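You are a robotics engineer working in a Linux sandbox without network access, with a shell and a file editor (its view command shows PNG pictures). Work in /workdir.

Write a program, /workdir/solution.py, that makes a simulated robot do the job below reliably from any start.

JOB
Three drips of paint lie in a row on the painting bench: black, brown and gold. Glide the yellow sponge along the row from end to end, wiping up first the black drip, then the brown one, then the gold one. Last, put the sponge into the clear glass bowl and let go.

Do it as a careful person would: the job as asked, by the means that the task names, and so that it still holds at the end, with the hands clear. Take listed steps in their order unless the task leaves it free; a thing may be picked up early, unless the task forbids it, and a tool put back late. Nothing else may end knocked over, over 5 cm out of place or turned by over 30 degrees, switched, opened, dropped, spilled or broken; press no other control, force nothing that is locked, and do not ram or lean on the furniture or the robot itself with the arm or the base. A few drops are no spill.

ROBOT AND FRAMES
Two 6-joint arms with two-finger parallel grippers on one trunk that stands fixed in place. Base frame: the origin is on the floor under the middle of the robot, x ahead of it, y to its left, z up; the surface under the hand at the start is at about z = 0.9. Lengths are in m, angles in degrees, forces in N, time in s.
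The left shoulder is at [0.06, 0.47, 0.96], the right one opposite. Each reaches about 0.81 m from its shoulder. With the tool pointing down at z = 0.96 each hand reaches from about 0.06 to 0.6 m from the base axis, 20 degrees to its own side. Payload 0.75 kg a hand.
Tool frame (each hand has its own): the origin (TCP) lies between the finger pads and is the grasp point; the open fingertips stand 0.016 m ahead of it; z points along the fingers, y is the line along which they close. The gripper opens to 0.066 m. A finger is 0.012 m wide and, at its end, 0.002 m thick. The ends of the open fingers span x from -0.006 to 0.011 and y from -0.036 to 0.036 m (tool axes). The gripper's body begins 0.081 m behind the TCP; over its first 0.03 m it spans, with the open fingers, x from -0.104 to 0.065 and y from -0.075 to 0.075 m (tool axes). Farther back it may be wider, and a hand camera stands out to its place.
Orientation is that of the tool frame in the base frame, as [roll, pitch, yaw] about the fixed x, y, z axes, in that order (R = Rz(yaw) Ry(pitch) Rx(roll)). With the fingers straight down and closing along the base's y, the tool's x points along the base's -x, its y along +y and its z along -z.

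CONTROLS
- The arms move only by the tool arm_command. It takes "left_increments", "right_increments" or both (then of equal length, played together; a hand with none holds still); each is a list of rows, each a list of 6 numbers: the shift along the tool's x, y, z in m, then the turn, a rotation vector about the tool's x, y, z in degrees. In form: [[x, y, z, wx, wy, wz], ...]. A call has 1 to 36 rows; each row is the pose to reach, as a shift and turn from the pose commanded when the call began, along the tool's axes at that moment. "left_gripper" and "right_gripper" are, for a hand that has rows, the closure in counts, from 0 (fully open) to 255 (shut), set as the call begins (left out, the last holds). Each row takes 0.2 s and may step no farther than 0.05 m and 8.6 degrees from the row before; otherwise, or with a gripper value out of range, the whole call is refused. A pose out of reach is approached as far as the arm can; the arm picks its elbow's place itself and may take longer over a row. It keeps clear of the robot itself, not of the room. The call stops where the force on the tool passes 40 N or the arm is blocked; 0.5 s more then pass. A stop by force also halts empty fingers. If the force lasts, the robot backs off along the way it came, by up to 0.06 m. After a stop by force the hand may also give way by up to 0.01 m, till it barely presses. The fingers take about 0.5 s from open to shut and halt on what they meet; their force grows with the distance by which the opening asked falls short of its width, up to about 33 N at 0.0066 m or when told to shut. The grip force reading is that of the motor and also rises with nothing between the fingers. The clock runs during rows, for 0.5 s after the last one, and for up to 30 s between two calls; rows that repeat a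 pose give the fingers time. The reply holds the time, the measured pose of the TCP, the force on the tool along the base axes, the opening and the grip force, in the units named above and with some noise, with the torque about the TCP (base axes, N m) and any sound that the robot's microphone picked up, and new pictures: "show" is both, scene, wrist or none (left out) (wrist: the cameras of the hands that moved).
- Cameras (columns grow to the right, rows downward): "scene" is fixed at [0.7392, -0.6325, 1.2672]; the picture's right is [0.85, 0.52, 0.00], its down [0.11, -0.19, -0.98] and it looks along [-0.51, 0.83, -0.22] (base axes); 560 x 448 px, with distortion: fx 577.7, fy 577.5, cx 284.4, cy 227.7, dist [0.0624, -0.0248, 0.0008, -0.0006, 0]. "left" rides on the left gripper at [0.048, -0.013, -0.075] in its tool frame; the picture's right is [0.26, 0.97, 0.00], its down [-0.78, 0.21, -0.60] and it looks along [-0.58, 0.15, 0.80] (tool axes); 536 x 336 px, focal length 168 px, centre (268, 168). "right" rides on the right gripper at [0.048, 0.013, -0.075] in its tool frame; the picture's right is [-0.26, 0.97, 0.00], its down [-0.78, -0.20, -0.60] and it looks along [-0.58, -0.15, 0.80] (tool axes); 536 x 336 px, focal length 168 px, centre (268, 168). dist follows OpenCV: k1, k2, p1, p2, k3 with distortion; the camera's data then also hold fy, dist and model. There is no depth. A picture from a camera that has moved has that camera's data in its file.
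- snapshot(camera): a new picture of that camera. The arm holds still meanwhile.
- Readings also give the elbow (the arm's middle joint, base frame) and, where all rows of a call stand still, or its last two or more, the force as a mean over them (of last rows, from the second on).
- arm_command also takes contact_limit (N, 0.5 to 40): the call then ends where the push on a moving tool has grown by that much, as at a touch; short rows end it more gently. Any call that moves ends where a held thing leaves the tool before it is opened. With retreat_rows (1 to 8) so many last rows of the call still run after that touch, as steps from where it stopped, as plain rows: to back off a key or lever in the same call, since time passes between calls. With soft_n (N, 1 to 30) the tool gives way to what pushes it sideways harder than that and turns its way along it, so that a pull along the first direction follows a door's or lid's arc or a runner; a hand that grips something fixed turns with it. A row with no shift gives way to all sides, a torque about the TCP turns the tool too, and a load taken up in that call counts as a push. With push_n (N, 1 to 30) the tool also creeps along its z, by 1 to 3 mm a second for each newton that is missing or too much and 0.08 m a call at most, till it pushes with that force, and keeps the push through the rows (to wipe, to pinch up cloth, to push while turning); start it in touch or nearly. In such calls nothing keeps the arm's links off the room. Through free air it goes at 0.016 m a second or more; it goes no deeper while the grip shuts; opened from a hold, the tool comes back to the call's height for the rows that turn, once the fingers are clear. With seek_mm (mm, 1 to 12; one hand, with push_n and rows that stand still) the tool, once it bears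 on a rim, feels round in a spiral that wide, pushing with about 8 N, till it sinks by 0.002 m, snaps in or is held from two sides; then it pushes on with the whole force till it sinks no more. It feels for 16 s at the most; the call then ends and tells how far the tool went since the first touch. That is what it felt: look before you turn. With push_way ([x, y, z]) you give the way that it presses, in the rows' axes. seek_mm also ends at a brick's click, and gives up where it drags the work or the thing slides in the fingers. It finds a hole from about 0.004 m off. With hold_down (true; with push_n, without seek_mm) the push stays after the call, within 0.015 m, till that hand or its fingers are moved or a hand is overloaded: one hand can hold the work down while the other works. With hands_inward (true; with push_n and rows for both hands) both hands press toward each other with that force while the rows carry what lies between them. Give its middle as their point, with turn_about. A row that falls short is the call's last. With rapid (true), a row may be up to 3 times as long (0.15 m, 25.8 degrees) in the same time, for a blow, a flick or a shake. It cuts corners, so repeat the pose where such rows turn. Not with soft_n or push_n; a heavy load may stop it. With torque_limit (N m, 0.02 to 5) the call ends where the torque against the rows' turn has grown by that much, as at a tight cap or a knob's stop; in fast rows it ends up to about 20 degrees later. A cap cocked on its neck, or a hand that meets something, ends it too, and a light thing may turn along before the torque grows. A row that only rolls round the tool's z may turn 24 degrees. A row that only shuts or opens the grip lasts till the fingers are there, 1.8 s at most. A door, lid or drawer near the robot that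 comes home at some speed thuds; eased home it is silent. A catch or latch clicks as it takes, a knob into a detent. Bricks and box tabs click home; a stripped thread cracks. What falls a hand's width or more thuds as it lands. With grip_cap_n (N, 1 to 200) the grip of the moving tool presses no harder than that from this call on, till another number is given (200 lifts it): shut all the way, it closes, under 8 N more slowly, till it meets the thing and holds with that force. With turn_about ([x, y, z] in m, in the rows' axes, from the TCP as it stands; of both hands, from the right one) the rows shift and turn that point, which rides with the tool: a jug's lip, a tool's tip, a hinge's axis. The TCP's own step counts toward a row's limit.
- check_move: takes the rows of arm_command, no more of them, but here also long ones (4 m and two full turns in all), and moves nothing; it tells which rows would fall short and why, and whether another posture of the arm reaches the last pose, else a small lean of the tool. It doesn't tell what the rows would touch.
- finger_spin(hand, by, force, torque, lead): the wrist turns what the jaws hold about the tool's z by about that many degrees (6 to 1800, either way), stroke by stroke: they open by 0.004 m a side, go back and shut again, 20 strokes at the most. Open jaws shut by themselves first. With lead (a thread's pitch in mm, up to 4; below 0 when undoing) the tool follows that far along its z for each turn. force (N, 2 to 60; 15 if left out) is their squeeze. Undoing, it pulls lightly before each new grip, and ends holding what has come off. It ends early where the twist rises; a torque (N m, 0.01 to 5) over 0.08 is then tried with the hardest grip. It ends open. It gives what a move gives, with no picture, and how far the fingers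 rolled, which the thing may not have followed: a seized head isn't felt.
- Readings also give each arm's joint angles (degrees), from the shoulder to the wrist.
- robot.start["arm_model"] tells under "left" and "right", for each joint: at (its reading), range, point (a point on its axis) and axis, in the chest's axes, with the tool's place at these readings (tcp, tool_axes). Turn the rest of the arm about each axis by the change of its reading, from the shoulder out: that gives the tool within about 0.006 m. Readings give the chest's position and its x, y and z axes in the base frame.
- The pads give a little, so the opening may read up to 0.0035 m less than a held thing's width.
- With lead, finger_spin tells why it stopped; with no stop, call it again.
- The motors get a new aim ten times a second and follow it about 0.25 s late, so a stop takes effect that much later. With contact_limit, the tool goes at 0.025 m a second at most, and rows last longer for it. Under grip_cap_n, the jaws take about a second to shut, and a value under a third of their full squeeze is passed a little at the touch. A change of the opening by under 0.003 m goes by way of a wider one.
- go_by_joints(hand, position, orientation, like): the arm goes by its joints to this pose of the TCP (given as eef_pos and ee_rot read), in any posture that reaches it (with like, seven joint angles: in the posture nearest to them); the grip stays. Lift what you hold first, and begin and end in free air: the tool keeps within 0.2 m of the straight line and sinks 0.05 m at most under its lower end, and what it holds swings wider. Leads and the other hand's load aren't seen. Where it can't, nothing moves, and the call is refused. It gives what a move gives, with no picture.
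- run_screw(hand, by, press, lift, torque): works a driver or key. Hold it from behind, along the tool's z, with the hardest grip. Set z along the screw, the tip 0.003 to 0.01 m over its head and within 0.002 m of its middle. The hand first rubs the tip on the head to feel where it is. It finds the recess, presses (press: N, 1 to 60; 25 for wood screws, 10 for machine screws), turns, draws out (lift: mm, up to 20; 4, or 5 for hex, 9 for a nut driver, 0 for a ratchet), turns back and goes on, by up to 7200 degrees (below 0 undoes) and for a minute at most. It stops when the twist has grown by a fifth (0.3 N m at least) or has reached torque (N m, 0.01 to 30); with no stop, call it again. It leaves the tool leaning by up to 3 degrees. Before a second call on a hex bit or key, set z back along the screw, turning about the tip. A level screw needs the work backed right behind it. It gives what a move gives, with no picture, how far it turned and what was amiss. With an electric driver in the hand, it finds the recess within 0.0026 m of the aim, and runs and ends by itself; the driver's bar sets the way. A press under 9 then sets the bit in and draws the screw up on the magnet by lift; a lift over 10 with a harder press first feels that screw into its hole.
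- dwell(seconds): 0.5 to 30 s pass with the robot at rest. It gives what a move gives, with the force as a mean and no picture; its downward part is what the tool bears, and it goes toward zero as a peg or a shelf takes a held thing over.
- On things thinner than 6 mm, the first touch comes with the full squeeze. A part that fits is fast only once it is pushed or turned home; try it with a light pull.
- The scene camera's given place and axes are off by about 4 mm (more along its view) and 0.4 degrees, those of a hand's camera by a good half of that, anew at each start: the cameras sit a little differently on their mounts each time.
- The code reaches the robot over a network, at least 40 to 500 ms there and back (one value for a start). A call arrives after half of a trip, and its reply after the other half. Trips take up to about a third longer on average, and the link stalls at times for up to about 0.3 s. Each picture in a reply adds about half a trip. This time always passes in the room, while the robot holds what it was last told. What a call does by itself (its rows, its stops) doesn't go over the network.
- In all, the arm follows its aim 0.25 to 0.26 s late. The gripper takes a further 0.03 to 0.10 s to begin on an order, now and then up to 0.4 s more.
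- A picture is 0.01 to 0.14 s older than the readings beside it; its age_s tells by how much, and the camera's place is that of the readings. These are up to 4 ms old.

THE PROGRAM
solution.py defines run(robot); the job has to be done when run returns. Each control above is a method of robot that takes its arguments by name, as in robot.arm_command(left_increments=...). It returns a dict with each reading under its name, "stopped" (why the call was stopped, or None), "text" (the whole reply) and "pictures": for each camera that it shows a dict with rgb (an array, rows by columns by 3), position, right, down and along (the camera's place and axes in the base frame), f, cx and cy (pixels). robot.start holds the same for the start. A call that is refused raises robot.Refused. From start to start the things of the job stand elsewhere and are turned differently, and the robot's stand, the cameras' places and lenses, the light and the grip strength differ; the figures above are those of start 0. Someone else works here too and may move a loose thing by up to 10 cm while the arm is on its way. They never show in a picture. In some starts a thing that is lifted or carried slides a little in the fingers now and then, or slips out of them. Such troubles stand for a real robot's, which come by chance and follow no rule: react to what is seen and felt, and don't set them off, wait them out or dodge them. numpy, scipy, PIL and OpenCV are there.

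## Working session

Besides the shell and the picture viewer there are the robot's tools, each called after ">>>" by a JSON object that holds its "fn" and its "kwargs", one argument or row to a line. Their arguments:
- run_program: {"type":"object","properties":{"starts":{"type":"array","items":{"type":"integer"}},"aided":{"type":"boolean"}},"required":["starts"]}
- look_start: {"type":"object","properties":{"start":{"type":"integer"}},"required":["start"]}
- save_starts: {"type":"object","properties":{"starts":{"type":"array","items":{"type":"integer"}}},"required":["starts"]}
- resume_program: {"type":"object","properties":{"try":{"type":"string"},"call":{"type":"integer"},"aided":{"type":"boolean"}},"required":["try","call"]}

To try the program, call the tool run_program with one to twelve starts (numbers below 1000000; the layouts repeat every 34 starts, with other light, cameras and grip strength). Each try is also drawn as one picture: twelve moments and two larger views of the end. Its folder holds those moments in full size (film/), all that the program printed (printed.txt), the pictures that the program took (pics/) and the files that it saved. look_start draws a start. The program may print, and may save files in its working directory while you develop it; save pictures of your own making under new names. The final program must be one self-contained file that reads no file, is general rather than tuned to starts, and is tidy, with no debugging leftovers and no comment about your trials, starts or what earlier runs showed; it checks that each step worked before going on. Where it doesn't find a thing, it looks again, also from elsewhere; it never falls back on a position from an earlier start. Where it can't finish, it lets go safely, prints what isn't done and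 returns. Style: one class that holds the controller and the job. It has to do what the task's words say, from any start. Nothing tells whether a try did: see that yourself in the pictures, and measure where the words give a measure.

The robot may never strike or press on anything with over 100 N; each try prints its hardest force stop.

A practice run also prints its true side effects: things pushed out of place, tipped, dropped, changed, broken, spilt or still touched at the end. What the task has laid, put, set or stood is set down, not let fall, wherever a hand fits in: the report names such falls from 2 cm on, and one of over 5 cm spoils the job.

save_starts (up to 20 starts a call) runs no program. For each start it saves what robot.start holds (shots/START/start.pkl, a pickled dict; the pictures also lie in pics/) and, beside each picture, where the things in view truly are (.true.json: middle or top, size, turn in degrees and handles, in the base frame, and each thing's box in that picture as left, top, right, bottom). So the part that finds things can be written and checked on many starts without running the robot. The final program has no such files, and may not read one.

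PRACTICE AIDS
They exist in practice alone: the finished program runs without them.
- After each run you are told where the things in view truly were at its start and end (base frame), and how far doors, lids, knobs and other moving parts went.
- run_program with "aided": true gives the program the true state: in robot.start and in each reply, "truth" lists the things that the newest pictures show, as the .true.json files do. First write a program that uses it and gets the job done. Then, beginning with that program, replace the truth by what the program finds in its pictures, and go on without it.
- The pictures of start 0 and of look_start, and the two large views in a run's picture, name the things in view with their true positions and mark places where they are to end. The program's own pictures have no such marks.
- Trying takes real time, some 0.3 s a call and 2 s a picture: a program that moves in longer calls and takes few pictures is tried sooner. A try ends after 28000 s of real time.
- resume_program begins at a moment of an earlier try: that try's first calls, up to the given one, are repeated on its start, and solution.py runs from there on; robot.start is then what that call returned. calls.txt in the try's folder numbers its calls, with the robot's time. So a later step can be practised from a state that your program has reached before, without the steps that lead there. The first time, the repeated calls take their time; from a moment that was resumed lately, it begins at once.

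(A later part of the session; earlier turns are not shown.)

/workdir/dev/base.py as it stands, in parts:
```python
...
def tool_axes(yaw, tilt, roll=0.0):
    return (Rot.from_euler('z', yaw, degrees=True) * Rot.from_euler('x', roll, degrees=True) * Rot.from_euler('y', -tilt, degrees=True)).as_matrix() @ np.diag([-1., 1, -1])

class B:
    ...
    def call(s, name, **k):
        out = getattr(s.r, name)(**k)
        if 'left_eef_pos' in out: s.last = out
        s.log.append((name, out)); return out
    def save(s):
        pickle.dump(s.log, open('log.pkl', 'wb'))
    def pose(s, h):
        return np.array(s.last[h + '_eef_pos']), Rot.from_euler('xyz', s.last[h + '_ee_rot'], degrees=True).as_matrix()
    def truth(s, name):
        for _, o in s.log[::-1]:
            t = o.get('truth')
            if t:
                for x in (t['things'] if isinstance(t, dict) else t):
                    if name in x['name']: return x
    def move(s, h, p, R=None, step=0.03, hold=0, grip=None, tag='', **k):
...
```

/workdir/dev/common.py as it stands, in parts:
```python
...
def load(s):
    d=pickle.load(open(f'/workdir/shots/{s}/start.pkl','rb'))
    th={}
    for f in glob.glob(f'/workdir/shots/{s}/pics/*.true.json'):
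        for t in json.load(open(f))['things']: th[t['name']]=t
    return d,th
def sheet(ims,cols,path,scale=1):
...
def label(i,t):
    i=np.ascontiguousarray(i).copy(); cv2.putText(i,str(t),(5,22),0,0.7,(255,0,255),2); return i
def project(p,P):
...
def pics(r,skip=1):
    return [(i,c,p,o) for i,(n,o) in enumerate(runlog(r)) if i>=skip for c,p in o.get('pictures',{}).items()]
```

View /workdir/out/a.png

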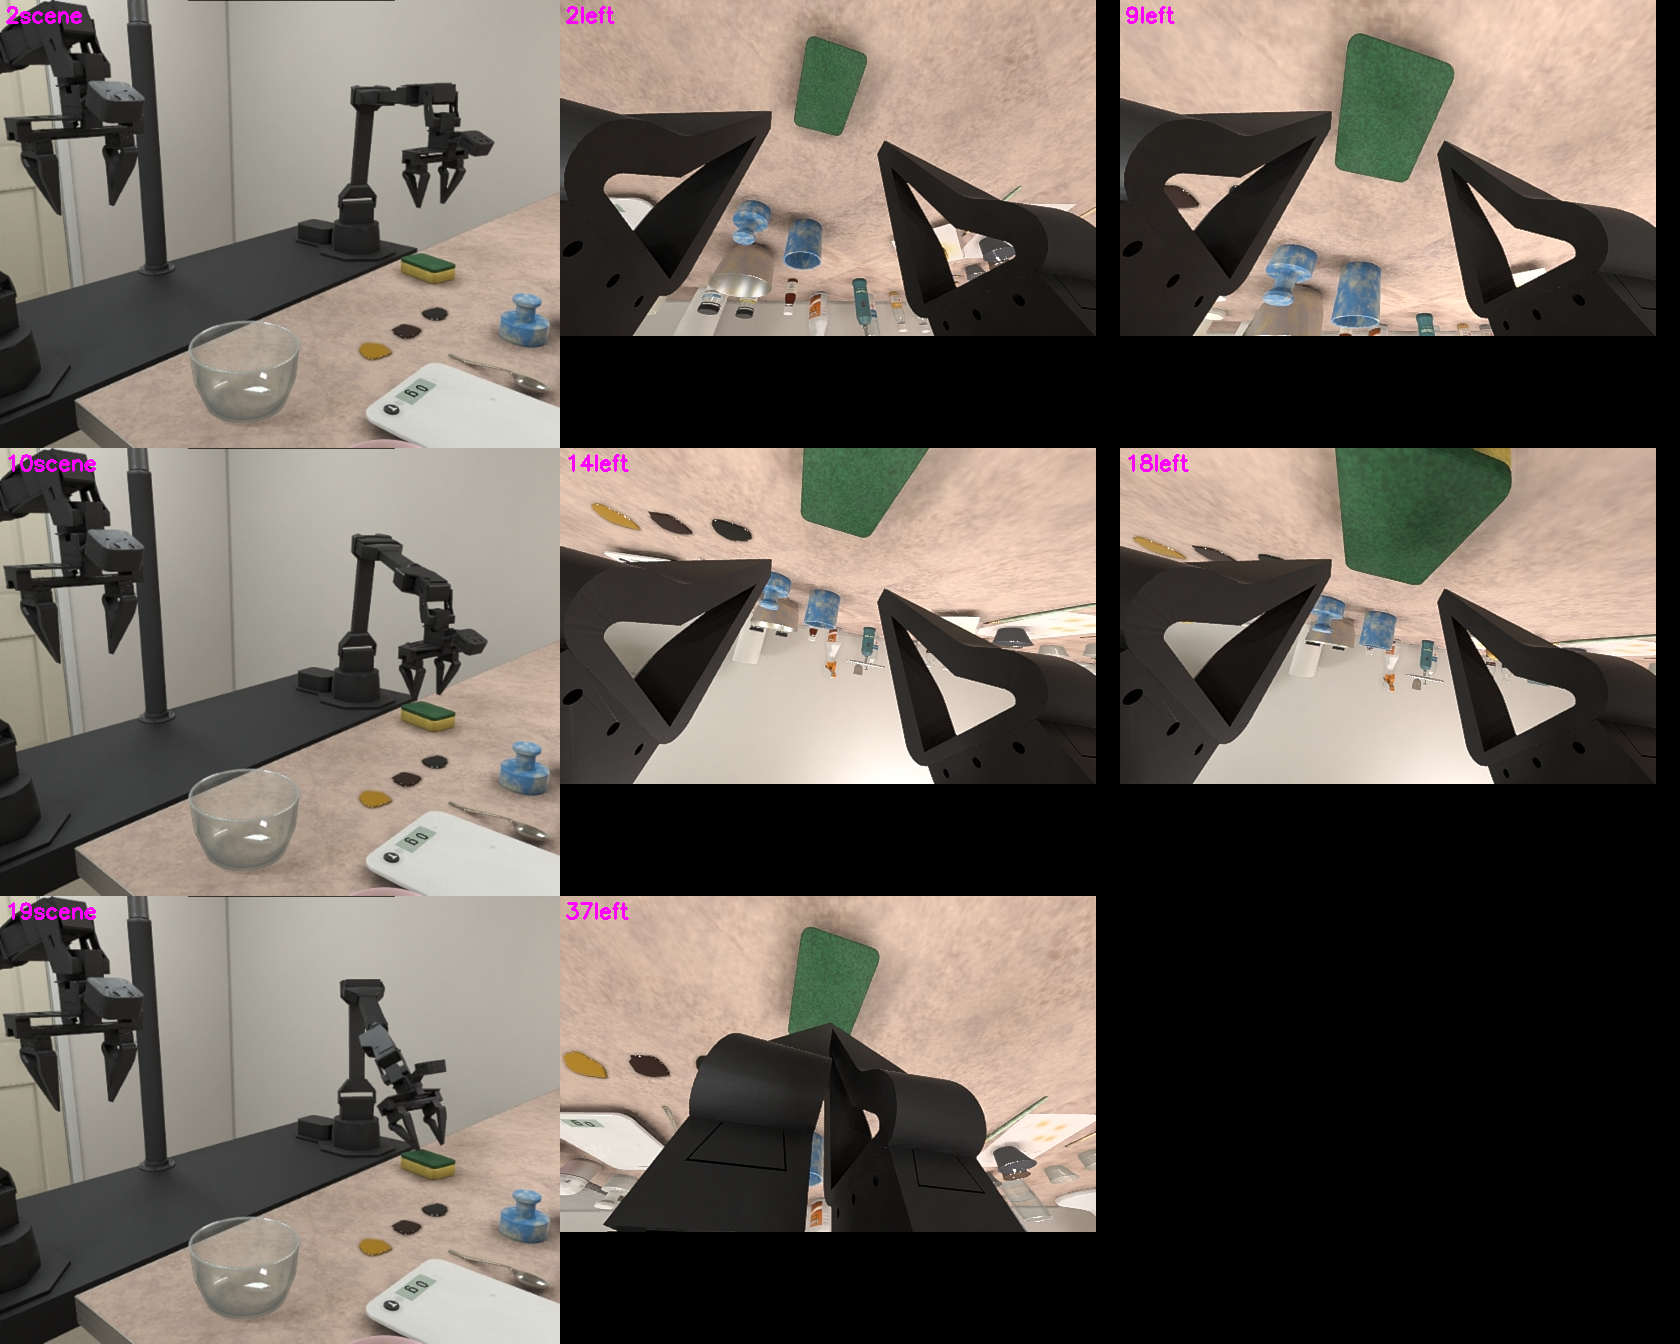

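```bash
cd /workdir/dev; python3 -c "
from common import *
from scipy.spatial.transform import Rotation as Rot
ims=[]
for s in range(6):
  d,th=load(s)
  for h in ('left','right'):
    p=d['pictures'][h]; R=Rot.from_euler('xyz',d[h+'_ee_rot'],degrees=True).as_matrix(); t=np.array(d[h+'_eef_pos'])
    print(s,h,np.round(R.T@(p['position']-t),4),np.round(R.T@p['right'],3),np.round(R.T@p['along'],3))
    im=(255*(p['rgb'][90:190,190:346]/255.)**0.6).astype(np.uint8); im=cv2.resize(im,None,fx=3,fy=3,interpolation=cv2.INTER_CUBIC)
    for y in (-0.034,0.034):
      for x in (-0.006,0.006,0.011):
        uv=project(p,t+R@[x,y,0.016]); cv2.circle(im,tuple(int(v) for v in (uv-[190,90])*3),2,(255,0,0),-1)
    ims.append(im)
sheet(ims,4,'../out/a.png')
for h in ('left','right'):
  A=[]
  for s in range(40):
    d,th=load(s);p=d['pictures'][h]; R=Rot.from_euler('xyz',d[h+'_ee_rot'],degrees=True).as_matrix(); t=np.array(d[h+'_eef_pos'])
    A.append(np.r_[R.T@(p['position']-t),R.T@p['right'],R.T@p['down'],R.T@p['along']])
  print(np.round(np.mean(A,0),4),np.round(np.std(A,0),4))
"
```

```text
0 left [ 0.0472 -0.0128 -0.0754] [ 0.258  0.966 -0.001] [-0.575  0.154  0.804]
0 right [ 0.0482  0.0125 -0.0749] [-0.254  0.967  0.   ] [-0.577 -0.152  0.803]
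1 left [ 0.0474 -0.0131 -0.0753] [ 0.256  0.967 -0.   ] [-0.577  0.153  0.803]
1 right [ 0.0476  0.0129 -0.0749] [-0.256  0.967 -0.   ] [-0.576 -0.153  0.803]
2 left [ 0.0477 -0.0118 -0.0753] [ 0.254  0.967 -0.   ] [-0.577  0.152  0.803]
2 right [ 0.0479  0.0123 -0.075 ] [-0.258  0.966 -0.001] [-0.576 -0.153  0.803]
3 left [ 0.0483 -0.012  -0.0753] [0.256 0.967 0.001] [-0.577  0.152  0.802]
3 right [ 0.0478  0.0122 -0.0745] [-0.256  0.967 -0.   ] [-0.578 -0.153  0.801]
4 left [ 0.0472 -0.0118 -0.0756] [ 0.256  0.967 -0.   ] [-0.577  0.153  0.803]
4 right [ 0.0478  0.0126 -0.0748] [-0.257  0.966 -0.001] [-0.576 -0.152  0.803]
5 left [ 0.0468 -0.0128 -0.0753] [ 0.256  0.967 -0.001] [-0.576  0.153  0.803]
5 right [ 0.0479  0.013  -0.0745] [-0.257  0.966 -0.001] [-0.576 -0.152  0.803]
[ 4.770e-02 -1.260e-02 -7.520e-02  2.560e-01  9.667e-01 -1.000e-04
 -7.758e-01  2.054e-01 -5.966e-01 -5.767e-01  1.528e-01  8.025e-01] [0.0006 0.0005 0.0001 0.001  0.0003 0.0009 0.0006 0.001  0.0008 0.0009
 0.0009 0.0006]
[ 4.770e-02  1.260e-02 -7.480e-02 -2.562e-01  9.666e-01 -1.000e-04
 -7.759e-01 -2.057e-01 -5.964e-01 -5.765e-01 -1.528e-01  8.027e-01] [0.0002 0.0002 0.0002 0.001  0.0003 0.0009 0.0006 0.001  0.0009 0.0009
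 0.0009 0.0006]
```

View /workdir/out/a.png

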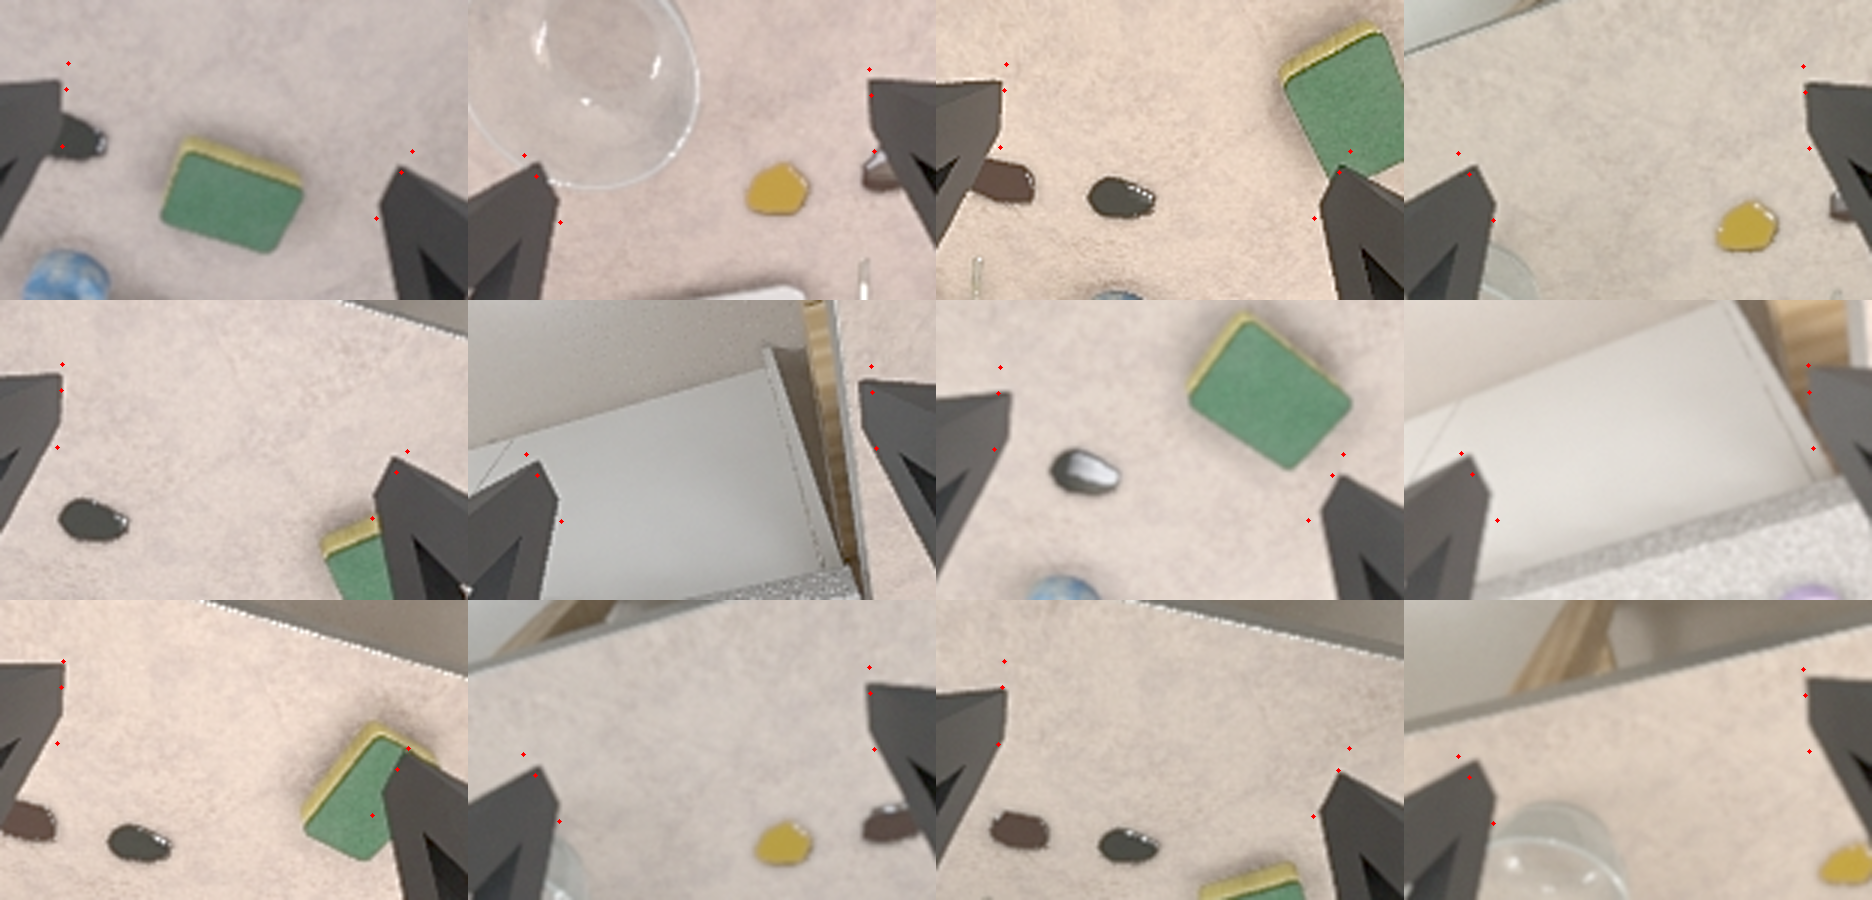

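```bash
cd /workdir/dev; cat > vis.py <<'E'
import cv2
import numpy as np
from scipy import ndimage
from scipy.optimize import least_squares
from scipy.spatial.transform import Rotation as Rot

BENCH_Z = 0.9
SPONGE = np.array([0.096, 0.066, 0.032])

def project(view, points):
    d = np.asarray(points, float) - view['position']
    depth = np.maximum(d @ view['along'], 1e-3)
    x, y = d @ view['right'] / depth, d @ view['down'] / depth
    if 'dist' in view:
        k1, k2, p1, p2, k3 = view['dist']
        x, y = np.clip(x, -1.2, 1.2), np.clip(y, -1.2, 1.2)
        r2 = x * x + y * y
        gain = 1 + r2 * (k1 + r2 * (k2 + r2 * k3))
        x, y = (x * gain + 2 * p1 * x * y + p2 * (r2 + 2 * x * x),
                y * gain + p1 * (r2 + 2 * y * y) + 2 * p2 * x * y)
    return np.stack([view['f'] * x + view['cx'] - 0.5, view.get('fy', view['f']) * y + view['cy'] - 0.5], -1)

def rays(view, pixels):
    pixels = np.asarray(pixels, float).reshape(-1, 1, 2) + 0.5
    lens = np.array([[view['f'], 0, view['cx']], [0, view.get('fy', view['f']), view['cy']], [0, 0, 1]])
    xy = cv2.undistortPoints(pixels, lens, np.asarray(view.get('dist', np.zeros(5)), float))[:, 0]
    return xy[:, :1] * view['right'] + xy[:, 1:] * view['down'] + view['along']

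def on_plane(view, pixels, z):
    d = rays(view, pixels)
    return view['position'] + d * ((z - view['position'][2]) / np.minimum(d[:, 2:], -1e-3))

def sample(image, pixels):
    pixels = pixels.astype(np.float32)
    return cv2.remap(image, pixels[..., 0], pixels[..., 1], cv2.INTER_LINEAR, borderMode=cv2.BORDER_REPLICATE)

def green_mask(rgb):
    r, g, b = cv2.split(cv2.GaussianBlur(rgb.astype(np.float32), (0, 0), 0.7))
    return (g > 1.15 * r + 3) & (g > 1.08 * b + 2)

def outline(rgb, mask):
    contour = max(cv2.findContours(mask.astype(np.uint8), cv2.RETR_EXTERNAL, cv2.CHAIN_APPROX_NONE)[0], key=len)
    points = ndimage.gaussian_filter1d(contour[:, 0].astype(float), 1.5, axis=0, mode='wrap')
    tangent = np.roll(points, -1, 0) - np.roll(points, 1, 0)
    normal = tangent[:, ::-1] * [-1, 1] / (np.linalg.norm(tangent, axis=1, keepdims=True) + 1e-9)
    steps = np.arange(-2.0, 4.01, 0.5)
    profile = sample(rgb.astype(np.float32), points[:, None] + normal[:, None] * steps[:, None])
    inner, outer = profile[:, :2].mean(1), profile[:, -2:].mean(1)
    change = inner - outer
    share = np.clip(np.einsum('nsc,nc->ns', profile - outer[:, None], change) / ((change ** 2).sum(1)[:, None] + 1e-6), 0, 1)
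    points = points + normal * (steps[0] - 0.25 + 0.5 * share.sum(1))[:, None]
    h, w = mask.shape
    keep = (points > 4).all(1) & (points < [w - 5, h - 5]).all(1) & (outer[:, 0] > inner[:, 0] + 30)
    return points[keep]

def slab(length, width, low, high, corner, bevel):
    a = np.radians([0, 22.5, 45, 67.5, 90])
    pts = []
    for z, inset in ((high, bevel), (high - 0.3 * bevel, 0.3 * bevel), (high - bevel, 0), (low, 0)):
        x = length / 2 - corner + (corner - inset) * np.cos(a); y = width / 2 - corner + (corner - inset) * np.sin(a)
        pts += [np.stack([sx * x, sy * y, np.full(5, z)], 1) for sx in (-1, 1) for sy in (-1, 1)]
    return np.vstack(pts)

def hull_distance(corners, points):
    hull = corners[cv2.convexHull(corners.astype(np.float32), returnPoints=False)[:, 0]]
    side = np.roll(hull, -1, 0) - hull
    normal = side[:, ::-1] * [1, -1] / (np.linalg.norm(side, axis=1, keepdims=True) + 1e-9)
    return (points @ normal.T - (hull * normal).sum(1)).max(1)
E
cat > t1.py <<'E'
from common import *
from vis import *
def blob(p,c):
    m=green_mask(p['rgb']); n,l,st,cc=cv2.connectedComponentsWithStats(m.astype(np.uint8))
    uv=project(p,c); k=[i for i in range(1,n) if st[i,4]>300 and np.linalg.norm(cc[i]-uv)<60]
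    return None if not k else l==max(k,key=lambda i:st[i,4])
def tyaw(t):
    c=np.array(t['corners'])[:,:2]; e=max([c[1]-c[0]+c[2]-c[3],c[2]-c[1]+c[3]-c[0]],key=np.linalg.norm); return np.arctan2(e[1],e[0])
if __name__=='__main__':
  for kind in ('scene','hand'):
    D=[]
    if kind=='scene':
      for s in range(40):
        d,th=load(s); p=d['pictures']['scene']; t=th['sponge']; m=blob(p,t['centre'])
        if m is None: print('none',s); continue
        D.append((p,outline(p['rgb'],m)[::2],np.array(t['centre']),tyaw(t)))
    else:
      t=load(4)[1]['sponge']
      for i,c,p,o in pics(3):
        if c=='left': D.append((p,outline(p['rgb'],blob(p,np.array(t['centre'])+[.03,0,.016])),np.array(t['centre']),tyaw(t)))
    k=3 if kind=='scene' else 6
    def res(x):
        sh=x[:5].copy()
        if kind=='hand': sh[0]=0.096
        M=slab(sh[0],sh[1],0.016-sh[2],0.016,sh[3],sh[4]); r=[]
        for j,(p,pts,c,yaw) in enumerate(D):
            q=np.zeros(6); q[[0,1,5] if k==3 else slice(None)]=x[5+k*j:5+k*j+k]
            R=(Rot.from_rotvec(q[3:])*Rot.from_euler('z',yaw)).as_matrix()
            r.append(hull_distance(project(p,c+q[:3]+M@R.T),pts))
        return np.concatenate(r)
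    o=least_squares(res,np.r_[.096,.066,.007,.006,.002,np.zeros(k*len(D))],loss='soft_l1',f_scale=.3,x_scale=.001,max_nfev=25,diff_step=None)
    print(kind,np.round(o.x[:5],4),np.std(o.fun),np.median(abs(o.fun)))
    q=o.x[5:].reshape(-1,k)
    if k==3: print(q.mean(0),q.std(0),abs(q).max(0))
    else: print(np.round(q*[1e3,1e3,1e3,57.3,57.3,57.3],1))
E
time python3 t1.py
cat > t2.py <<'E'
from common import *
from vis import *
A=[]
for s in range(40):
    d,th=load(s)
    for h in ('left','right'):
        g=d['pictures'][h]['rgb'].astype(np.float32).mean(2)
        if h=='right': g=g[:,::-1]
        A.append(np.clip((g-50)/70,0,1))
m=np.median(A,0)
im=cv2.resize((m[80:240,130:390]*255).astype(np.uint8),None,fx=4,fy=4,interpolation=cv2.INTER_CUBIC)
for c in cv2.findContours((im<128).astype(np.uint8),cv2.RETR_EXTERNAL,cv2.CHAIN_APPROX_NONE)[0]:
    print(((cv2.approxPolyDP(c,2.5,True)[:,0]+.5)/4-.5+[130,80]).tolist())
sheet([im],1,'../out/a.png')
E
python3 t2.py
```

```text
scene [ 0.0935  0.0634  0.0064  0.0068 -0.0009] 0.25674850816617156 0.1444305078423156
[ 0.00040384 -0.00155716 -0.00203353] [0.00529238 0.00858174 0.00797146] [0.01353349 0.02872532 0.01849661]
[[323.375, 145.125], [317.625, 154.375], [316.875, 159.875], [332.625, 239.375], [374.125, 239.375], [355.625, 206.125], [354.875, 201.875], [353.875, 201.625], [350.875, 195.625], [353.625, 195.125], [359.875, 199.875], [383.375, 223.875], [389.375, 226.875], [389.375, 179.125], [327.875, 145.875]]
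[[209.625, 116.875], [204.125, 116.375], [129.625, 121.125], [129.625, 239.375], [155.125, 239.375], [190.875, 170.875], [203.875, 149.375], [211.125, 133.875], [212.125, 121.375], [211.125, 118.125]]Traceback (most recent call last):
  File "/workdir/dev/t1.py", line 20, in <module>
    if c=='left': D.append((p,outline(p['rgb'],blob(p,np.array(t['centre'])+[.03,0,.016])),np.array(t['centre']),tyaw(t)))
                              ~~~~~~~^^^^^^^^^^^^^^^^^^^^^^^^^^^^^^^^^^^^^^^^^^^^^^^^^^^^^
  File "/workdir/dev/vis.py", line 42, in outline
    contour = max(cv2.findContours(mask.astype(np.uint8), cv2.RETR_EXTERNAL, cv2.CHAIN_APPROX_NONE)[0], key=len)
                                   ^^^^^^^^^^^
AttributeError: 'NoneType' object has no attribute 'astype'

real	0m16.464s
user	0m19.309s
sys	0m0.304s
```

```bash
cd /workdir/dev; sed -i 's/np.linalg.norm(cc\[i\]-uv)<60/np.linalg.norm(cc[i]-uv)<100/; s/for kind in (.scene.,.hand.)/for kind in ("hand",)/; s/sh\[0\]=0.096/sh[0]=0.095/' t1.py; python3 t1.py
cat > t3.py <<'E'
from common import *
from vis import *
def mount(h):
    s=1 if h=='left' else -1
    return dict(position=np.array([0.0477,-0.0126*s,-0.075]),right=np.array([0.2561*s,0.9667,0]),down=np.array([-0.7758,0.2055*s,-0.5965]),along=np.array([-0.5766,0.1528*s,0.8026]),f=168.4,cx=268.,cy=168.)
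v=mount('left')
for y,pts in ((-0.034,[[160,119.2],[212.3,115.8],[211.2,134],[203.9,149.4],[190.9,170.9]]),(0.034,[[360,163.2],[324.3,143.9],[316.3,157],[323,190.8]])):
    d=rays(v,pts); print(np.round(v['position']+d*((y-v['position'][1])/d[:,1:2]),4))
E
python3 t3.py
```

```text
hand [0.5266 0.0649 0.0061 0.0082 0.0017] 0.15310467293441557 0.09652284661096644
[[-3.   0.5  1.4 -0.1  0.6 -0.7]
 [-3.   0.1  0.8  0.1  0.6 -0.7]
 [-2.2  1.1 -1.1  0.6  0.9 -0.3]
 [-2.1  1.1 -1.2  0.3  0.2 -0.4]
 [-3.5 -0.1  1.2 -0.1  0.8 -0.7]]
[[ 0.0265 -0.034  -0.0352]
 [ 0.0079 -0.034   0.0179]
 [-0.0037 -0.034   0.0183]
 [-0.0062 -0.034   0.0041]
 [-0.0059 -0.034  -0.0152]]
[[ 0.0191  0.034  -0.0188]
 [ 0.0082  0.034   0.0168]
 [-0.0027  0.034   0.0181]
 [-0.0082  0.034  -0.0079]]
```

```bash
cd /workdir/dev; sed -i 's/SPONGE = np.array(\[0.096, 0.066/SPONGE = np.array([0.095, 0.065/' vis.py; cat >> vis.py <<'E'

SCOURER = slab(0.095, 0.065, 0.010, 0.016, 0.008, 0.0017)
FINGER_EDGES = (np.array([[0.0172, -0.034, -0.0087], [0.0079, -0.034, 0.0179], [-0.0037, -0.034, 0.0183], [-0.0062, -0.034, 0.0041]]),
                np.array([[-0.0082, 0.034, -0.0079], [-0.0027, 0.034, 0.0181], [0.0082, 0.034, 0.0168], [0.0155, 0.034, -0.0070]]))

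def mount(h):
    s = 1 if h == 'left' else -1
    return dict(position=np.array([0.0477,-0.0126*s,-0.075]),right=np.array([0.2561*s,0.9667,0]),down=np.array([-0.7758,0.2055*s,-0.5965]),along=np.array([-0.5766,0.1528*s,0.8026]),f=168.4,cx=268.,cy=168.)

def calibrate(h, rgb):
    view = mount(h); side = 1 if h == 'left' else -1
    grey = rgb.astype(np.float32).mean(2)
    t = np.linspace(0.2, 0.8, 8)[:, None]
    spans = [(a * [1, side, 1], b * [1, side, 1]) for edge in FINGER_EDGES for a, b in zip(edge, edge[1:])]
    points = np.vstack([a + t * (b - a) for a, b in spans])
    normal = np.repeat([(project(view, b) - project(view, a))[::-1] * [side, -side] for a, b in spans], len(t), 0)
    normal /= np.linalg.norm(normal, axis=1, keepdims=True)
    shift = np.zeros(3)
    for reach in (12, 5, 3):
        steps = np.arange(-reach, reach + 0.01, 0.25)
        base = project(view, points - shift)
        profile = sample(grey, base[:, None] + normal[:, None] * steps[:, None])
        rise = ndimage.gaussian_filter1d(profile, 3, axis=1, order=1, mode='nearest')
        found = base + normal * steps[rise.argmax(1)][:, None]
        good = rise.max(1) > 2
        fit = least_squares(lambda s: np.r_[((project(view, points - s) - found) * normal).sum(1)[good], s / 0.004], shift, loss='cauchy', f_scale=reach / 6, x_scale=0.001)
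        shift = fit.x
    view['position'] = view['position'] + shift
    return view, shift, ((project(view, points) - found) * normal).sum(1)

def placed(view, p, R, rgb):
    return dict(view, rgb=rgb, position=p + R @ view['position'], **{k: R @ view[k] for k in ('right', 'down', 'along')})

def fit_sponge(view, centre, yaw):
    m = green_mask(view['rgb']); n, l, st, cc = cv2.connectedComponentsWithStats(m.astype(np.uint8))
    if n < 2: return None
    i = 1 + st[1:, 4].argmax()
    if st[i, 4] < 200: return None
    pts = outline(view['rgb'], l == i)
    if len(pts) < 20: return None
    R0 = Rot.from_euler('z', yaw, degrees=True)
    def res(q):
        R = (Rot.from_rotvec(q[3:]) * R0).as_matrix()
        return np.r_[hull_distance(project(view, centre + q[:3] + SCOURER @ R.T), pts), q[2] / 0.03, q[3:5] / 0.2]
    o = least_squares(res, np.zeros(6), loss='soft_l1', f_scale=0.3, x_scale=[.001] * 3 + [.02] * 3)
    return centre + o.x[:3], (Rot.from_rotvec(o.x[3:]) * R0).as_matrix(), np.mean(abs(o.fun)), len(pts)
E
cat > t4.py <<'E'
from common import *
from vis import *
from t1 import tyaw
S=[];Rr=[]
for s in range(40):
    d,th=load(s)
    for h in ('left','right'):
        v,sh,r=calibrate(h,d['pictures'][h]['rgb']); S.append(sh*[1,1 if h=='left' else -1,1]); Rr.append(r)
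        if h=='left':
            R=Rot.from_euler('xyz',d[h+'_ee_rot'],degrees=True).as_matrix(); t=th['sponge']; y=np.degrees(tyaw(t))
            f=fit_sponge(placed(v,np.array(d[h+'_eef_pos']),R,d['pictures'][h]['rgb']),np.array(t['centre']),y)
            if f and f[2]<.3 and f[3]>90: print(s,np.round(sh*1e3,1),np.round((f[0]-t['centre'])*1e3,1),np.round((Rot.from_matrix(f[1])*Rot.from_euler('z',-y,degrees=True)).as_rotvec(degrees=True),1),round(f[2],2),f[3])
print(np.mean(S,0)*1e3,np.std(S,0)*1e3,np.abs(S).max(0)*1e3); print(np.round(np.median(Rr,0).reshape(6,8),1)); print(np.round(np.sort(np.median(np.abs(Rr),1))[::5],2))
E
python3 t4.py
```

```text
0 [0.  0.9 0.6] [ 0.4 -4.1 -3.2] [-1.2  0.7 -0.7] 0.1 112
1 [-0.3  0.   0.9] [-23.3  22.6   4.3] [0.8 3.1 5.6] 0.14 114
3 [ 1.7 -1.4 -0. ] [  5.2 -12.3  -6.4] [-1.4  0.2 -3. ] 0.13 115
6 [-0.3 -2.3  3.1] [ -3.5 -10.5   5.4] [-1.5 -1.1 -1.4] 0.1 180
8 [-1.4 -3.1 -0.2] [-9.4  9.4  4.6] [0.8 0.4 2.7] 0.13 110
10 [-0.1  0.7 -2.4] [ 28.4  12.3 -10.9] [ 1.3 -0.2  3.9] 0.1 170
11 [-2.3 -1.2  3.6] [ -1.7 -13.6 -12.3] [-3.1 -0.1 -0.5] 0.1 118
14 [-0.7  0.4  4.5] [-5.  17.   2.2] [0.9 1.6 2.8] 0.11 142
15 [ 0.7 -0.1 -3.3] [26.8 21.9 -9.3] [ 3.  -1.2  4.2] 0.11 133
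16 [ 0.6  1.  -2.2] [-8.  -2.3 -4. ] [-1.   2.2 -0.3] 0.08 103
18 [ 0.4  1.1 -2.6] [-10.4 -11.2   7.6] [-2.4  3.2 -0.6] 0.1 233
20 [ 0.5 -0.4 -2.9] [-4.9  3.8 -6.4] [ 1.2  0.8 -0.8] 0.09 203
21 [-1.   2.5  2.4] [-2.9 -0.3 -2.3] [ 0.   3.4 -3.6] 0.12 136
22 [ 0.5 -0.3  0.3] [ -5.5 -12.9  -0.5] [-2.8  2.  -2.7] 0.12 171
24 [-1.  -0.6  3. ] [ 1.3 -2.8  1.4] [ 0.3 -1.1 -1.9] 0.09 164
25 [ 2.5 -1.3 -1. ] [-2.4  7.  -3.7] [-0.8 -0.3  1.4] 0.12 93
29 [-2.1  0.6 -1.4] [ 8.4 -1.8 -1.1] [-1.  -1.8  0. ] 0.13 132
32 [-2.5 -0.   0.8] [-12.5   4.9  -2.3] [ 2.7  1.1 -1.9] 0.1 123
34 [ 0.1 -1.  -1.2] [-3.4 -3.4 -0.6] [-1.3  1.  -0.4] 0.13 98
35 [-1.1  1.6  2.8] [-23.7  23.    2.5] [0.8 3.6 5.2] 0.15 117
37 [ 2.1 -2.4 -2.4] [  3.5 -14.   -2.7] [-2.  -0.3 -3.4] 0.13 117
[ 0.22601483 -0.17211139 -0.82904513] [1.84718882 1.53109777 2.92188651] [ 4.64119539  3.82500806 11.24962648]
[[-0.  -0.  -0.  -0.  -0.  -0.  -0.  -0. ]
 [-0.3 -0.2 -0.3 -0.3 -0.3 -0.3 -0.3 -0.3]
 [ 0.3  0.3  0.6  0.6  0.6  0.8  0.8  0.8]
 [ 0.2  0.2  0.2  0.2  0.2  0.2  0.2  0.2]
 [ 0.2  0.  -0.  -0.  -0.2 -0.2 -0.3 -0.5]
 [ 0.3  0.3  0.2  0.2  0.2  0.2  0.2  0.2]]
[0.16 0.21 0.22 0.23 0.23 0.24 0.25 0.25 0.25 0.25 0.26 0.27 0.28 0.29
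 0.3  0.36]
```

```bash
cd /workdir/dev; cat > e2.py <<'E'
def grasp(b, h, ctr, yaw, tilt, cam, off=0.0, tip=0.010):
    Rs = Rot.from_euler('z', yaw, degrees=True).as_matrix()
    G = tool_axes(0, tilt)
    low = G @ [0.008, 0, 0.018]
    def at(height): return ctr + Rs @ np.array([-0.008 * np.sin(np.radians(tilt)), off, height - 0.016 - low[2]]), Rs @ G
    def look():
        o = b.call('snapshot', camera=h)
        f = fit_sponge(placed(cam, *b.pose(h), o['pictures'][h]['rgb']), ctr, np.degrees(np.arctan2(Rs[1, 0], Rs[0, 0])))
        p, R = b.pose(h)
        print('  fit', np.round(f[0], 4), np.round(Rot.from_matrix(f[1]).as_euler('xyz', degrees=True), 1), round(f[2], 2), f[3], 'tip in sponge', np.round(1e3 * f[1].T @ (p + R @ [0.008, 0, 0.018] - f[0]), 1), b.truth('sponge')['centre'])
        return f[:2]
    p, R = at(0.08)
    b.move(h, p - Rs[:, 0] * 0.04 * np.tan(np.radians(tilt)), R, grip=0, hold=2)
    ctr, Rs = look()
    for z in (0.07, 0.06, 0.055, 0.05): b.move(h, *at(z), hold=1)
    ctr, Rs = look()
    for z in (0.047, 0.044, 0.041, 0.038): b.move(h, *at(z), hold=1)
    ctr, Rs = look()
    for z in (0.036, 0.033, 0.029, 0.024, 0.017, tip): b.move(h, *at(z), hold=1)
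    look()
    return look

def run(robot):
    b = B(robot)
    try:
        t = b.truth('sponge'); c = np.array(t['corners'])[:, :2]
        e = max([c[1] - c[0], c[2] - c[1]], key=np.linalg.norm); yaw = (np.degrees(np.arctan2(e[1], e[0])) + 125) % 180 - 125
        cam = calibrate('left', robot.start['pictures']['left']['rgb'])[0]
        look = grasp(b, 'left', np.array(t['centre']), yaw, 40, cam)
        for g in (30, 60, 90, 120):
            o = b.call('arm_command', left_increments=[[0] * 6] * 2, left_gripper=g, show='wrist' if g in (60, 120) else 'none'); print(g, o['left_width'], o['left_grip_force'], b.truth('sponge'))
        b.move('left', b.pose('left')[0] + [0, 0, 0.06], show='both'); print(b.truth('sponge'))
    finally:
        b.save()
E
cat base.py vis.py e2.py > ../solution.py
cat > show.py <<'E'
import sys
from common import *
P=pics(sys.argv[1]); a=sys.argv[2:]
cols=3; sc=1
if a and a[0]!='all': P=[p for p in P if str(p[0]) in a[0].split(',') or p[1] in a[0].split(',') or f'{p[0]}{p[1][0]}' in a[0].split(',')]
if len(a)>1: cols=int(a[1])
if len(a)>2: sc=float(a[2])
print([f'{p[0]}{p[1][0]}' for p in P])
sheet([label(p['rgb'][-336:],f'{i}{c}') for i,c,p,o in P],cols,'/workdir/out/a.png',sc)
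E
```

```text
(no output)
```

>>> {"fn": "run_program", "kwargs": {
  "starts": [22],
  "aided": true
}}

```text
start 22: the program ran to its end; ended at 24 s after 24 calls; force stops 0; side effects: sponge is still touched; picture: runs/004_start22/film.png
truly, at the start (base frame, m): sponge middle [0.329, 0.201, 0.916]; glass test bowl middle [0.353, -0.124, 0.94], turned -84.0 degrees; blue mould plunger middle [0.59, 0.205, 0.932], turned -90.0 degrees; shower steamer middle [0.63, -0.5, 0.921], turned -90.0 degrees; shower steamer middle [0.63, -0.425, 0.921], turned -90.0 degrees; teaspoon middle [0.605, 0.065, 0.907], turned -6.0 degrees; blue mould sleeve middle [0.65, 0.31, 0.937], turned -90.0 degrees
truly, at the end (base frame, m): sponge middle [0.328, 0.204, 0.958]; glass test bowl middle [0.353, -0.124, 0.94], turned -84.0 degrees; blue mould plunger middle [0.59, 0.205, 0.932], turned -90.0 degrees; teaspoon middle [0.605, 0.065, 0.907], turned -6.0 degrees; blue mould sleeve middle [0.65, 0.31, 0.937], turned -90.0 degrees; shower steamer middle [0.63, -0.5, 0.921], turned -90.0 degrees; shower steamer middle [0.63, -0.425, 0.921], turned -90.0 degrees; kitchen scale tare button middle [0.564, -0.125, 0.919], slid to -0.0 (shut 0.0, open 0.002); kitchen scale middle [0.65, -0.07, 0.909], turned -90.0 degrees
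truly, parts that move: kitchen scale tare button slides from 0 (shut) to 2 (open) mm: -0 at the start, -0 to -0 on the way, -0 at the end
0.3179 0.1979 0.9645] err [ 0.5 -0.4 -0.2] [0.2 0.1 0.2] F [0.8, -3.1, 6.8] w 0.0658 0.0 
  fit [0.3216 0.1997 0.9129] [ 0.1  2.5 21.2] 0.15 389 tip in sponge [-1.  -0.  32.4] [0.329, 0.201, 0.916]
8  t 7.8 p [0.3185 0.1978 0.9613] err [-0.3 -0.7 -1.7] [ 0.2  0.2 -0.2] F [0.4, -5.0, 5.5] w 0.0658 0.1 
9  t 8.8 p [0.318  0.1996 0.9581] err [-0.7  1.1 -1.9] [ 0.2 -0.  -0. ] F [2.4, -6.2, 4.0] w 0.0658 0.0 
10  t 9.8 p [0.3182 0.1985 0.9578] err [-0.4  0.   0.8] [-0.2 -0.1 -0.1] F [1.7, -4.8, 3.2] w 0.0658 0.0 
11  t 10.8 p [0.3184 0.1983 0.956 ] err [-0.1 -0.1  2. ] [-0.5 -0.2 -0.2] F [-0.5, -1.7, 7.0] w 0.0658 0.0 
  fit [0.3219 0.2001 0.9131] [ 0.   2.4 21.2] 0.15 433 tip in sponge [-0.3 -0.6 23.8] [0.329, 0.201, 0.916]
13  t 11.9 p [0.3185 0.1984 0.9513] err [-0.1 -0.5 -0.9] [-0.1  0.1  0.2] F [-0.8, 1.6, 4.0] w 0.0658 0.1 
14  t 12.9 p [0.3188 0.1986 0.9504] err [ 0.3 -0.2  1.2] [-0.   0.   0.3] F [-1.0, -3.1, 6.3] w 0.0658 0.1 
15  t 13.9 p [0.3191 0.1983 0.9459] err [ 0.7 -0.5  0.7] [-0.   0.   0.4] F [0.7, -3.1, 6.7] w 0.0658 0.1 
16  t 14.9 p [0.3183 0.2002 0.9377] err [ 0.1  1.5 -2.5] [ 0.3  0.  -0.3] F [1.4, -5.2, 5.1] w 0.0658 0.1 
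17  t 15.9 p [0.3188 0.1989 0.9344] err [0.9 0.3 1.2] [-0.1 -0.1  0.1] F [2.0, -2.7, 6.7] w 0.0658 0.0 
18  t 16.9 p [0.3176 0.1984 0.9274] err [-0.  -0.1  1.2] [-0.2 -0.2  0.2] F [0.7, -2.3, 6.8] w 0.0658 0.0 
  fit [0.3225 0.2007 0.9128] [ 0.3  2.1 21.5] 0.3 360 tip in sponge [-0.5 -0.4 -4.5] [0.329, 0.201, 0.916]
30 0.0584 1.7 {'name': 'sponge', 'centre': [0.329, 0.201, 0.916], 'corners': [[0.382, 0.19, 0.929], [0.359, 0.245, 0.903], [0.276, 0.212, 0.903], [0.299, 0.156, 0.929]], 'top_z': 0.932}
60 0.0518 4.2 {'name': 'sponge', 'centre': [0.329, 0.201, 0.916], 'corners': [[0.381, 0.189, 0.903], [0.359, 0.246, 0.903], [0.277, 0.212, 0.903], [0.299, 0.156, 0.903]], 'top_z': 0.932}
90 0.0434 6.7 {'name': 'sponge', 'centre': [0.329, 0.201, 0.916], 'corners': [[0.381, 0.189, 0.903], [0.358, 0.246, 0.904], [0.277, 0.213, 0.904], [0.3, 0.156, 0.904]], 'top_z': 0.932}
120 0.036 8.4 {'name': 'sponge', 'centre': [0.329, 0.201, 0.917], 'corners': [[0.381, 0.188, 0.903], [0.358, 0.246, 0.904], [0.279, 0.214, 0.905], [0.302, 0.156, 0.905]], 'top_z': 0.933}
24  t 23.8 p [0.3164 0.2008 0.9712] err [ -1.8   2.6 -15. ] [1.9 0.9 0.1] F [3.7, -4.0, -6.8] w 0.0364 7.7 
{'name': 'sponge', 'centre': [0.328, 0.204, 0.958], 'corners': [[0.38, 0.192, 0.97], [0.355, 0.25, 0.947], [0.277, 0.218, 0.949], [0.301, 0.159, 0.946]], 'top_z': 0.977}
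```

```bash
cd /workdir/dev; python3 show.py 4 12,19,21,23,24; cat ../runs/004*/calls.txt | tail -8 | cut -c1-200
```

```text
['12l', '19l', '21l', '23l', '24s', '24l']
17 15.9 s arm_command
18 16.9 s arm_command
19 16.9 s snapshot
20 18.2 s arm_command
21 19.8 s arm_command
22 21.1 s arm_command
23 22.2 s arm_command
24 23.8 s arm_command
```

View /workdir/out/a.png

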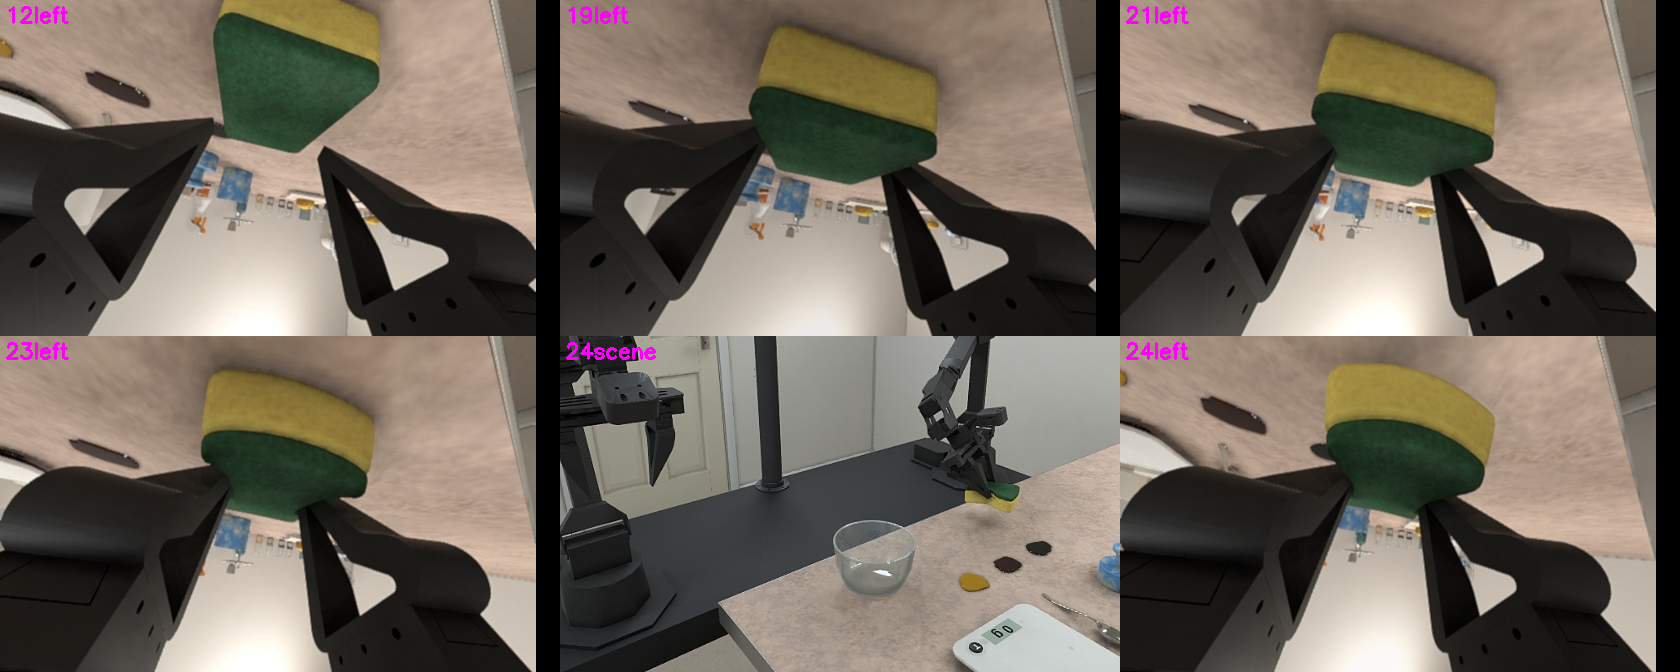

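```bash
cd /workdir/dev; cat > e3.py <<'E'
def run(robot):
    b = B(robot); h='left'
    def sp():
        t=b.truth('sponge'); print('     ',t['centre'],t['top_z'])
    try:
        R = tool_axes(-50, 38)
        b.move(h, [0.445, 0.26, 0.98], R, show='wrist'); sp()
        for z in (0.96, 0.95, 0.94):
            b.move(h, [0.445, 0.26, z], R, hold=1)
        for i in range(9):
            d = R.T @ [0, 0, -0.003]
            o = b.call('arm_command', left_increments=[list(d) + [0, 0, 0]] * 3); print(o['left_eef_pos'], o['left_ee_rot'], o['left_contact_force'], o['left_wrist_torque'], end=''); sp()
        b.call('snapshot', camera='left')
        for i in range(6):
            d = R.T @ [0, -0.05, 0]
            o = b.call('arm_command', left_increments=[list(d * (k + 1) / 5) + [0, 0, 0] for k in range(5)], show='both' if i % 2 else 'none'); print(o['left_eef_pos'], o['left_ee_rot'], o['left_contact_force'], o['stopped'], end=''); sp()
        b.move(h, b.pose(h)[0] + [0, 0, 0.08], show='both'); sp()
    finally:
        b.save()
E
cat base.py vis.py e3.py > ../solution.py
```

```text
(no output)
```

>>> {"fn": "resume_program", "kwargs": {
  "try": "004_start22",
  "call": 24,
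  "aided": true
}}

```text
start 22: the program ran to its end; ended at 52 s after 21 calls; force stops 0; side effects: sponge is still touched; picture: runs/005_start22/film.png
truly, at the start (base frame, m): sponge middle [0.329, 0.201, 0.916]; glass test bowl middle [0.353, -0.124, 0.94], turned -84.0 degrees; blue mould plunger middle [0.59, 0.205, 0.932], turned -90.0 degrees; shower steamer middle [0.63, -0.5, 0.921], turned -90.0 degrees; shower steamer middle [0.63, -0.425, 0.921], turned -90.0 degrees; teaspoon middle [0.605, 0.065, 0.907], turned -6.0 degrees; blue mould sleeve middle [0.65, 0.31, 0.937], turned -90.0 degrees
truly, at the end (base frame, m): sponge middle [0.453, -0.042, 0.947]; glass test bowl middle [0.353, -0.124, 0.94], turned -84.0 degrees; kitchen scale tare button middle [0.564, -0.125, 0.919], slid to -0.0 (shut 0.0, open 0.002); kitchen scale middle [0.65, -0.07, 0.909], turned -90.0 degrees; teaspoon middle [0.605, 0.065, 0.907], turned -6.0 degrees; blue mould plunger middle [0.59, 0.205, 0.932], turned -90.0 degrees; pink weighing bowl middle [0.65, -0.255, 0.926], turned -90.0 degrees; steel mixing bowl middle [0.76, 0.16, 0.941], turned -90.0 degrees; dial middle [0.765, -0.25, 0.948], turned to 0.0 degrees (shut 0.0, open 355.0); kitchen timer middle [0.765, -0.25, 0.917], turned -80.0 degrees; shower steamer middle [0.63, -0.5, 0.921], turned -90.0 degrees; shower steamer middle [0.63, -0.425, 0.921], turned -90.0 degrees
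truly, parts that move: kitchen scale tare button slides from 0 (shut) to 2 (open) mm: -0 at the start, -0 to -0 on the way, -0 at the end; dial turns from 0 (shut) to 355 (open) degrees: 0 at the start, 0 to 0 on the way, 0 at the end
1  t 26.7 p [0.4411 0.2586 0.99  ] err [-3.9 -1.4 10. ] [-1.5 -0.5 -0.1] F [-13.1, 2.0, -2.0] w 0.0359 7.6 
      [0.443, 0.252, 0.969] 0.989
2  t 27.9 p [0.4506 0.2586 0.9656] err [ 5.6 -1.4  5.6] [-0.5 -0.1  0.2] F [2.0, 0.9, 5.9] w 0.0359 7.6 
3  t 28.9 p [0.4452 0.2599 0.9498] err [ 0.2 -0.1 -0.2] [ 0.1 -0.1 -0.3] F [2.4, 0.1, 6.9] w 0.0359 7.5 
4  t 29.9 p [0.4445 0.2601 0.9406] err [-0.5  0.1  0.6] [-0.2 -0.3  0.3] F [2.5, 1.0, 7.0] w 0.0359 7.5 
[0.4438, 0.2602, 0.9385] [179.8, 38.3, 129.9] [1.8, -0.4, 6.9] [0.08, 0.31, -0.22]      [0.445, 0.253, 0.918] 0.938
[0.4442, 0.2602, 0.9363] [179.8, 38.5, 130.1] [2.0, 1.3, 8.2] [0.03, 0.33, -0.26]      [0.445, 0.253, 0.917] 0.936
[0.4442, 0.2598, 0.934] [179.7, 38.6, 129.9] [2.0, 0.6, 9.9] [0.08, 0.35, -0.22]      [0.445, 0.253, 0.917] 0.934
[0.4446, 0.2598, 0.9326] [179.7, 38.7, 130.0] [1.6, 1.0, 9.9] [0.05, 0.36, -0.22]      [0.445, 0.253, 0.916] 0.933
[0.4454, 0.2591, 0.9304] [179.6, 39.0, 130.0] [1.0, -0.2, 10.9] [0.03, 0.4, -0.28]      [0.446, 0.253, 0.916] 0.932
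[0.4465, 0.2591, 0.9286] [179.6, 39.2, 130.1] [-1.5, 2.1, 12.8] [0.02, 0.4, -0.23]      [0.446, 0.253, 0.916] 0.932
[0.4472, 0.2585, 0.9279] [179.4, 39.5, 130.1] [-0.1, 2.6, 15.4] [0.02, 0.4, -0.27]      [0.447, 0.252, 0.916] 0.932
[0.4479, 0.2584, 0.9273] [179.3, 39.7, 130.0] [-0.6, 3.7, 16.4] [0.08, 0.45, -0.26]      [0.447, 0.252, 0.915] 0.932
[0.4483, 0.2583, 0.9265] [179.2, 40.0, 130.0] [-2.4, 3.9, 17.3] [0.03, 0.41, -0.25]      [0.447, 0.252, 0.915] 0.932
[0.4517, 0.2187, 0.9257] [178.6, 39.8, 130.2] [-9.9, 15.1, 14.8] None      [0.452, 0.215, 0.915] 0.933
[0.453, 0.1689, 0.9259] [178.7, 39.9, 130.3] [-9.1, 15.6, 15.2] None      [0.455, 0.166, 0.915] 0.933
[0.455, 0.118, 0.9263] [178.7, 40.0, 130.3] [-8.8, 16.2, 12.6] None      [0.457, 0.115, 0.915] 0.933
[0.4551, 0.067, 0.9267] [178.9, 39.9, 130.2] [-8.1, 16.5, 10.5] None      [0.458, 0.065, 0.915] 0.933
[0.4559, 0.0174, 0.9269] [178.9, 39.9, 130.2] [-8.3, 18.3, 11.6] None      [0.459, 0.016, 0.915] 0.933
[0.4575, -0.0327, 0.9268] [178.9, 39.8, 130.2] [-8.4, 20.5, 10.8] None      [0.461, -0.034, 0.915] 0.933
21  t 51.7 p [ 0.4484 -0.0389  0.9674] err [ -9.1  -6.2 -39.4] [ 2.5  2.9 -0.3] F [-6.0, 8.6, -7.1] w 0.0364 7.0 
      [0.453, -0.042, 0.946] 0.968
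```

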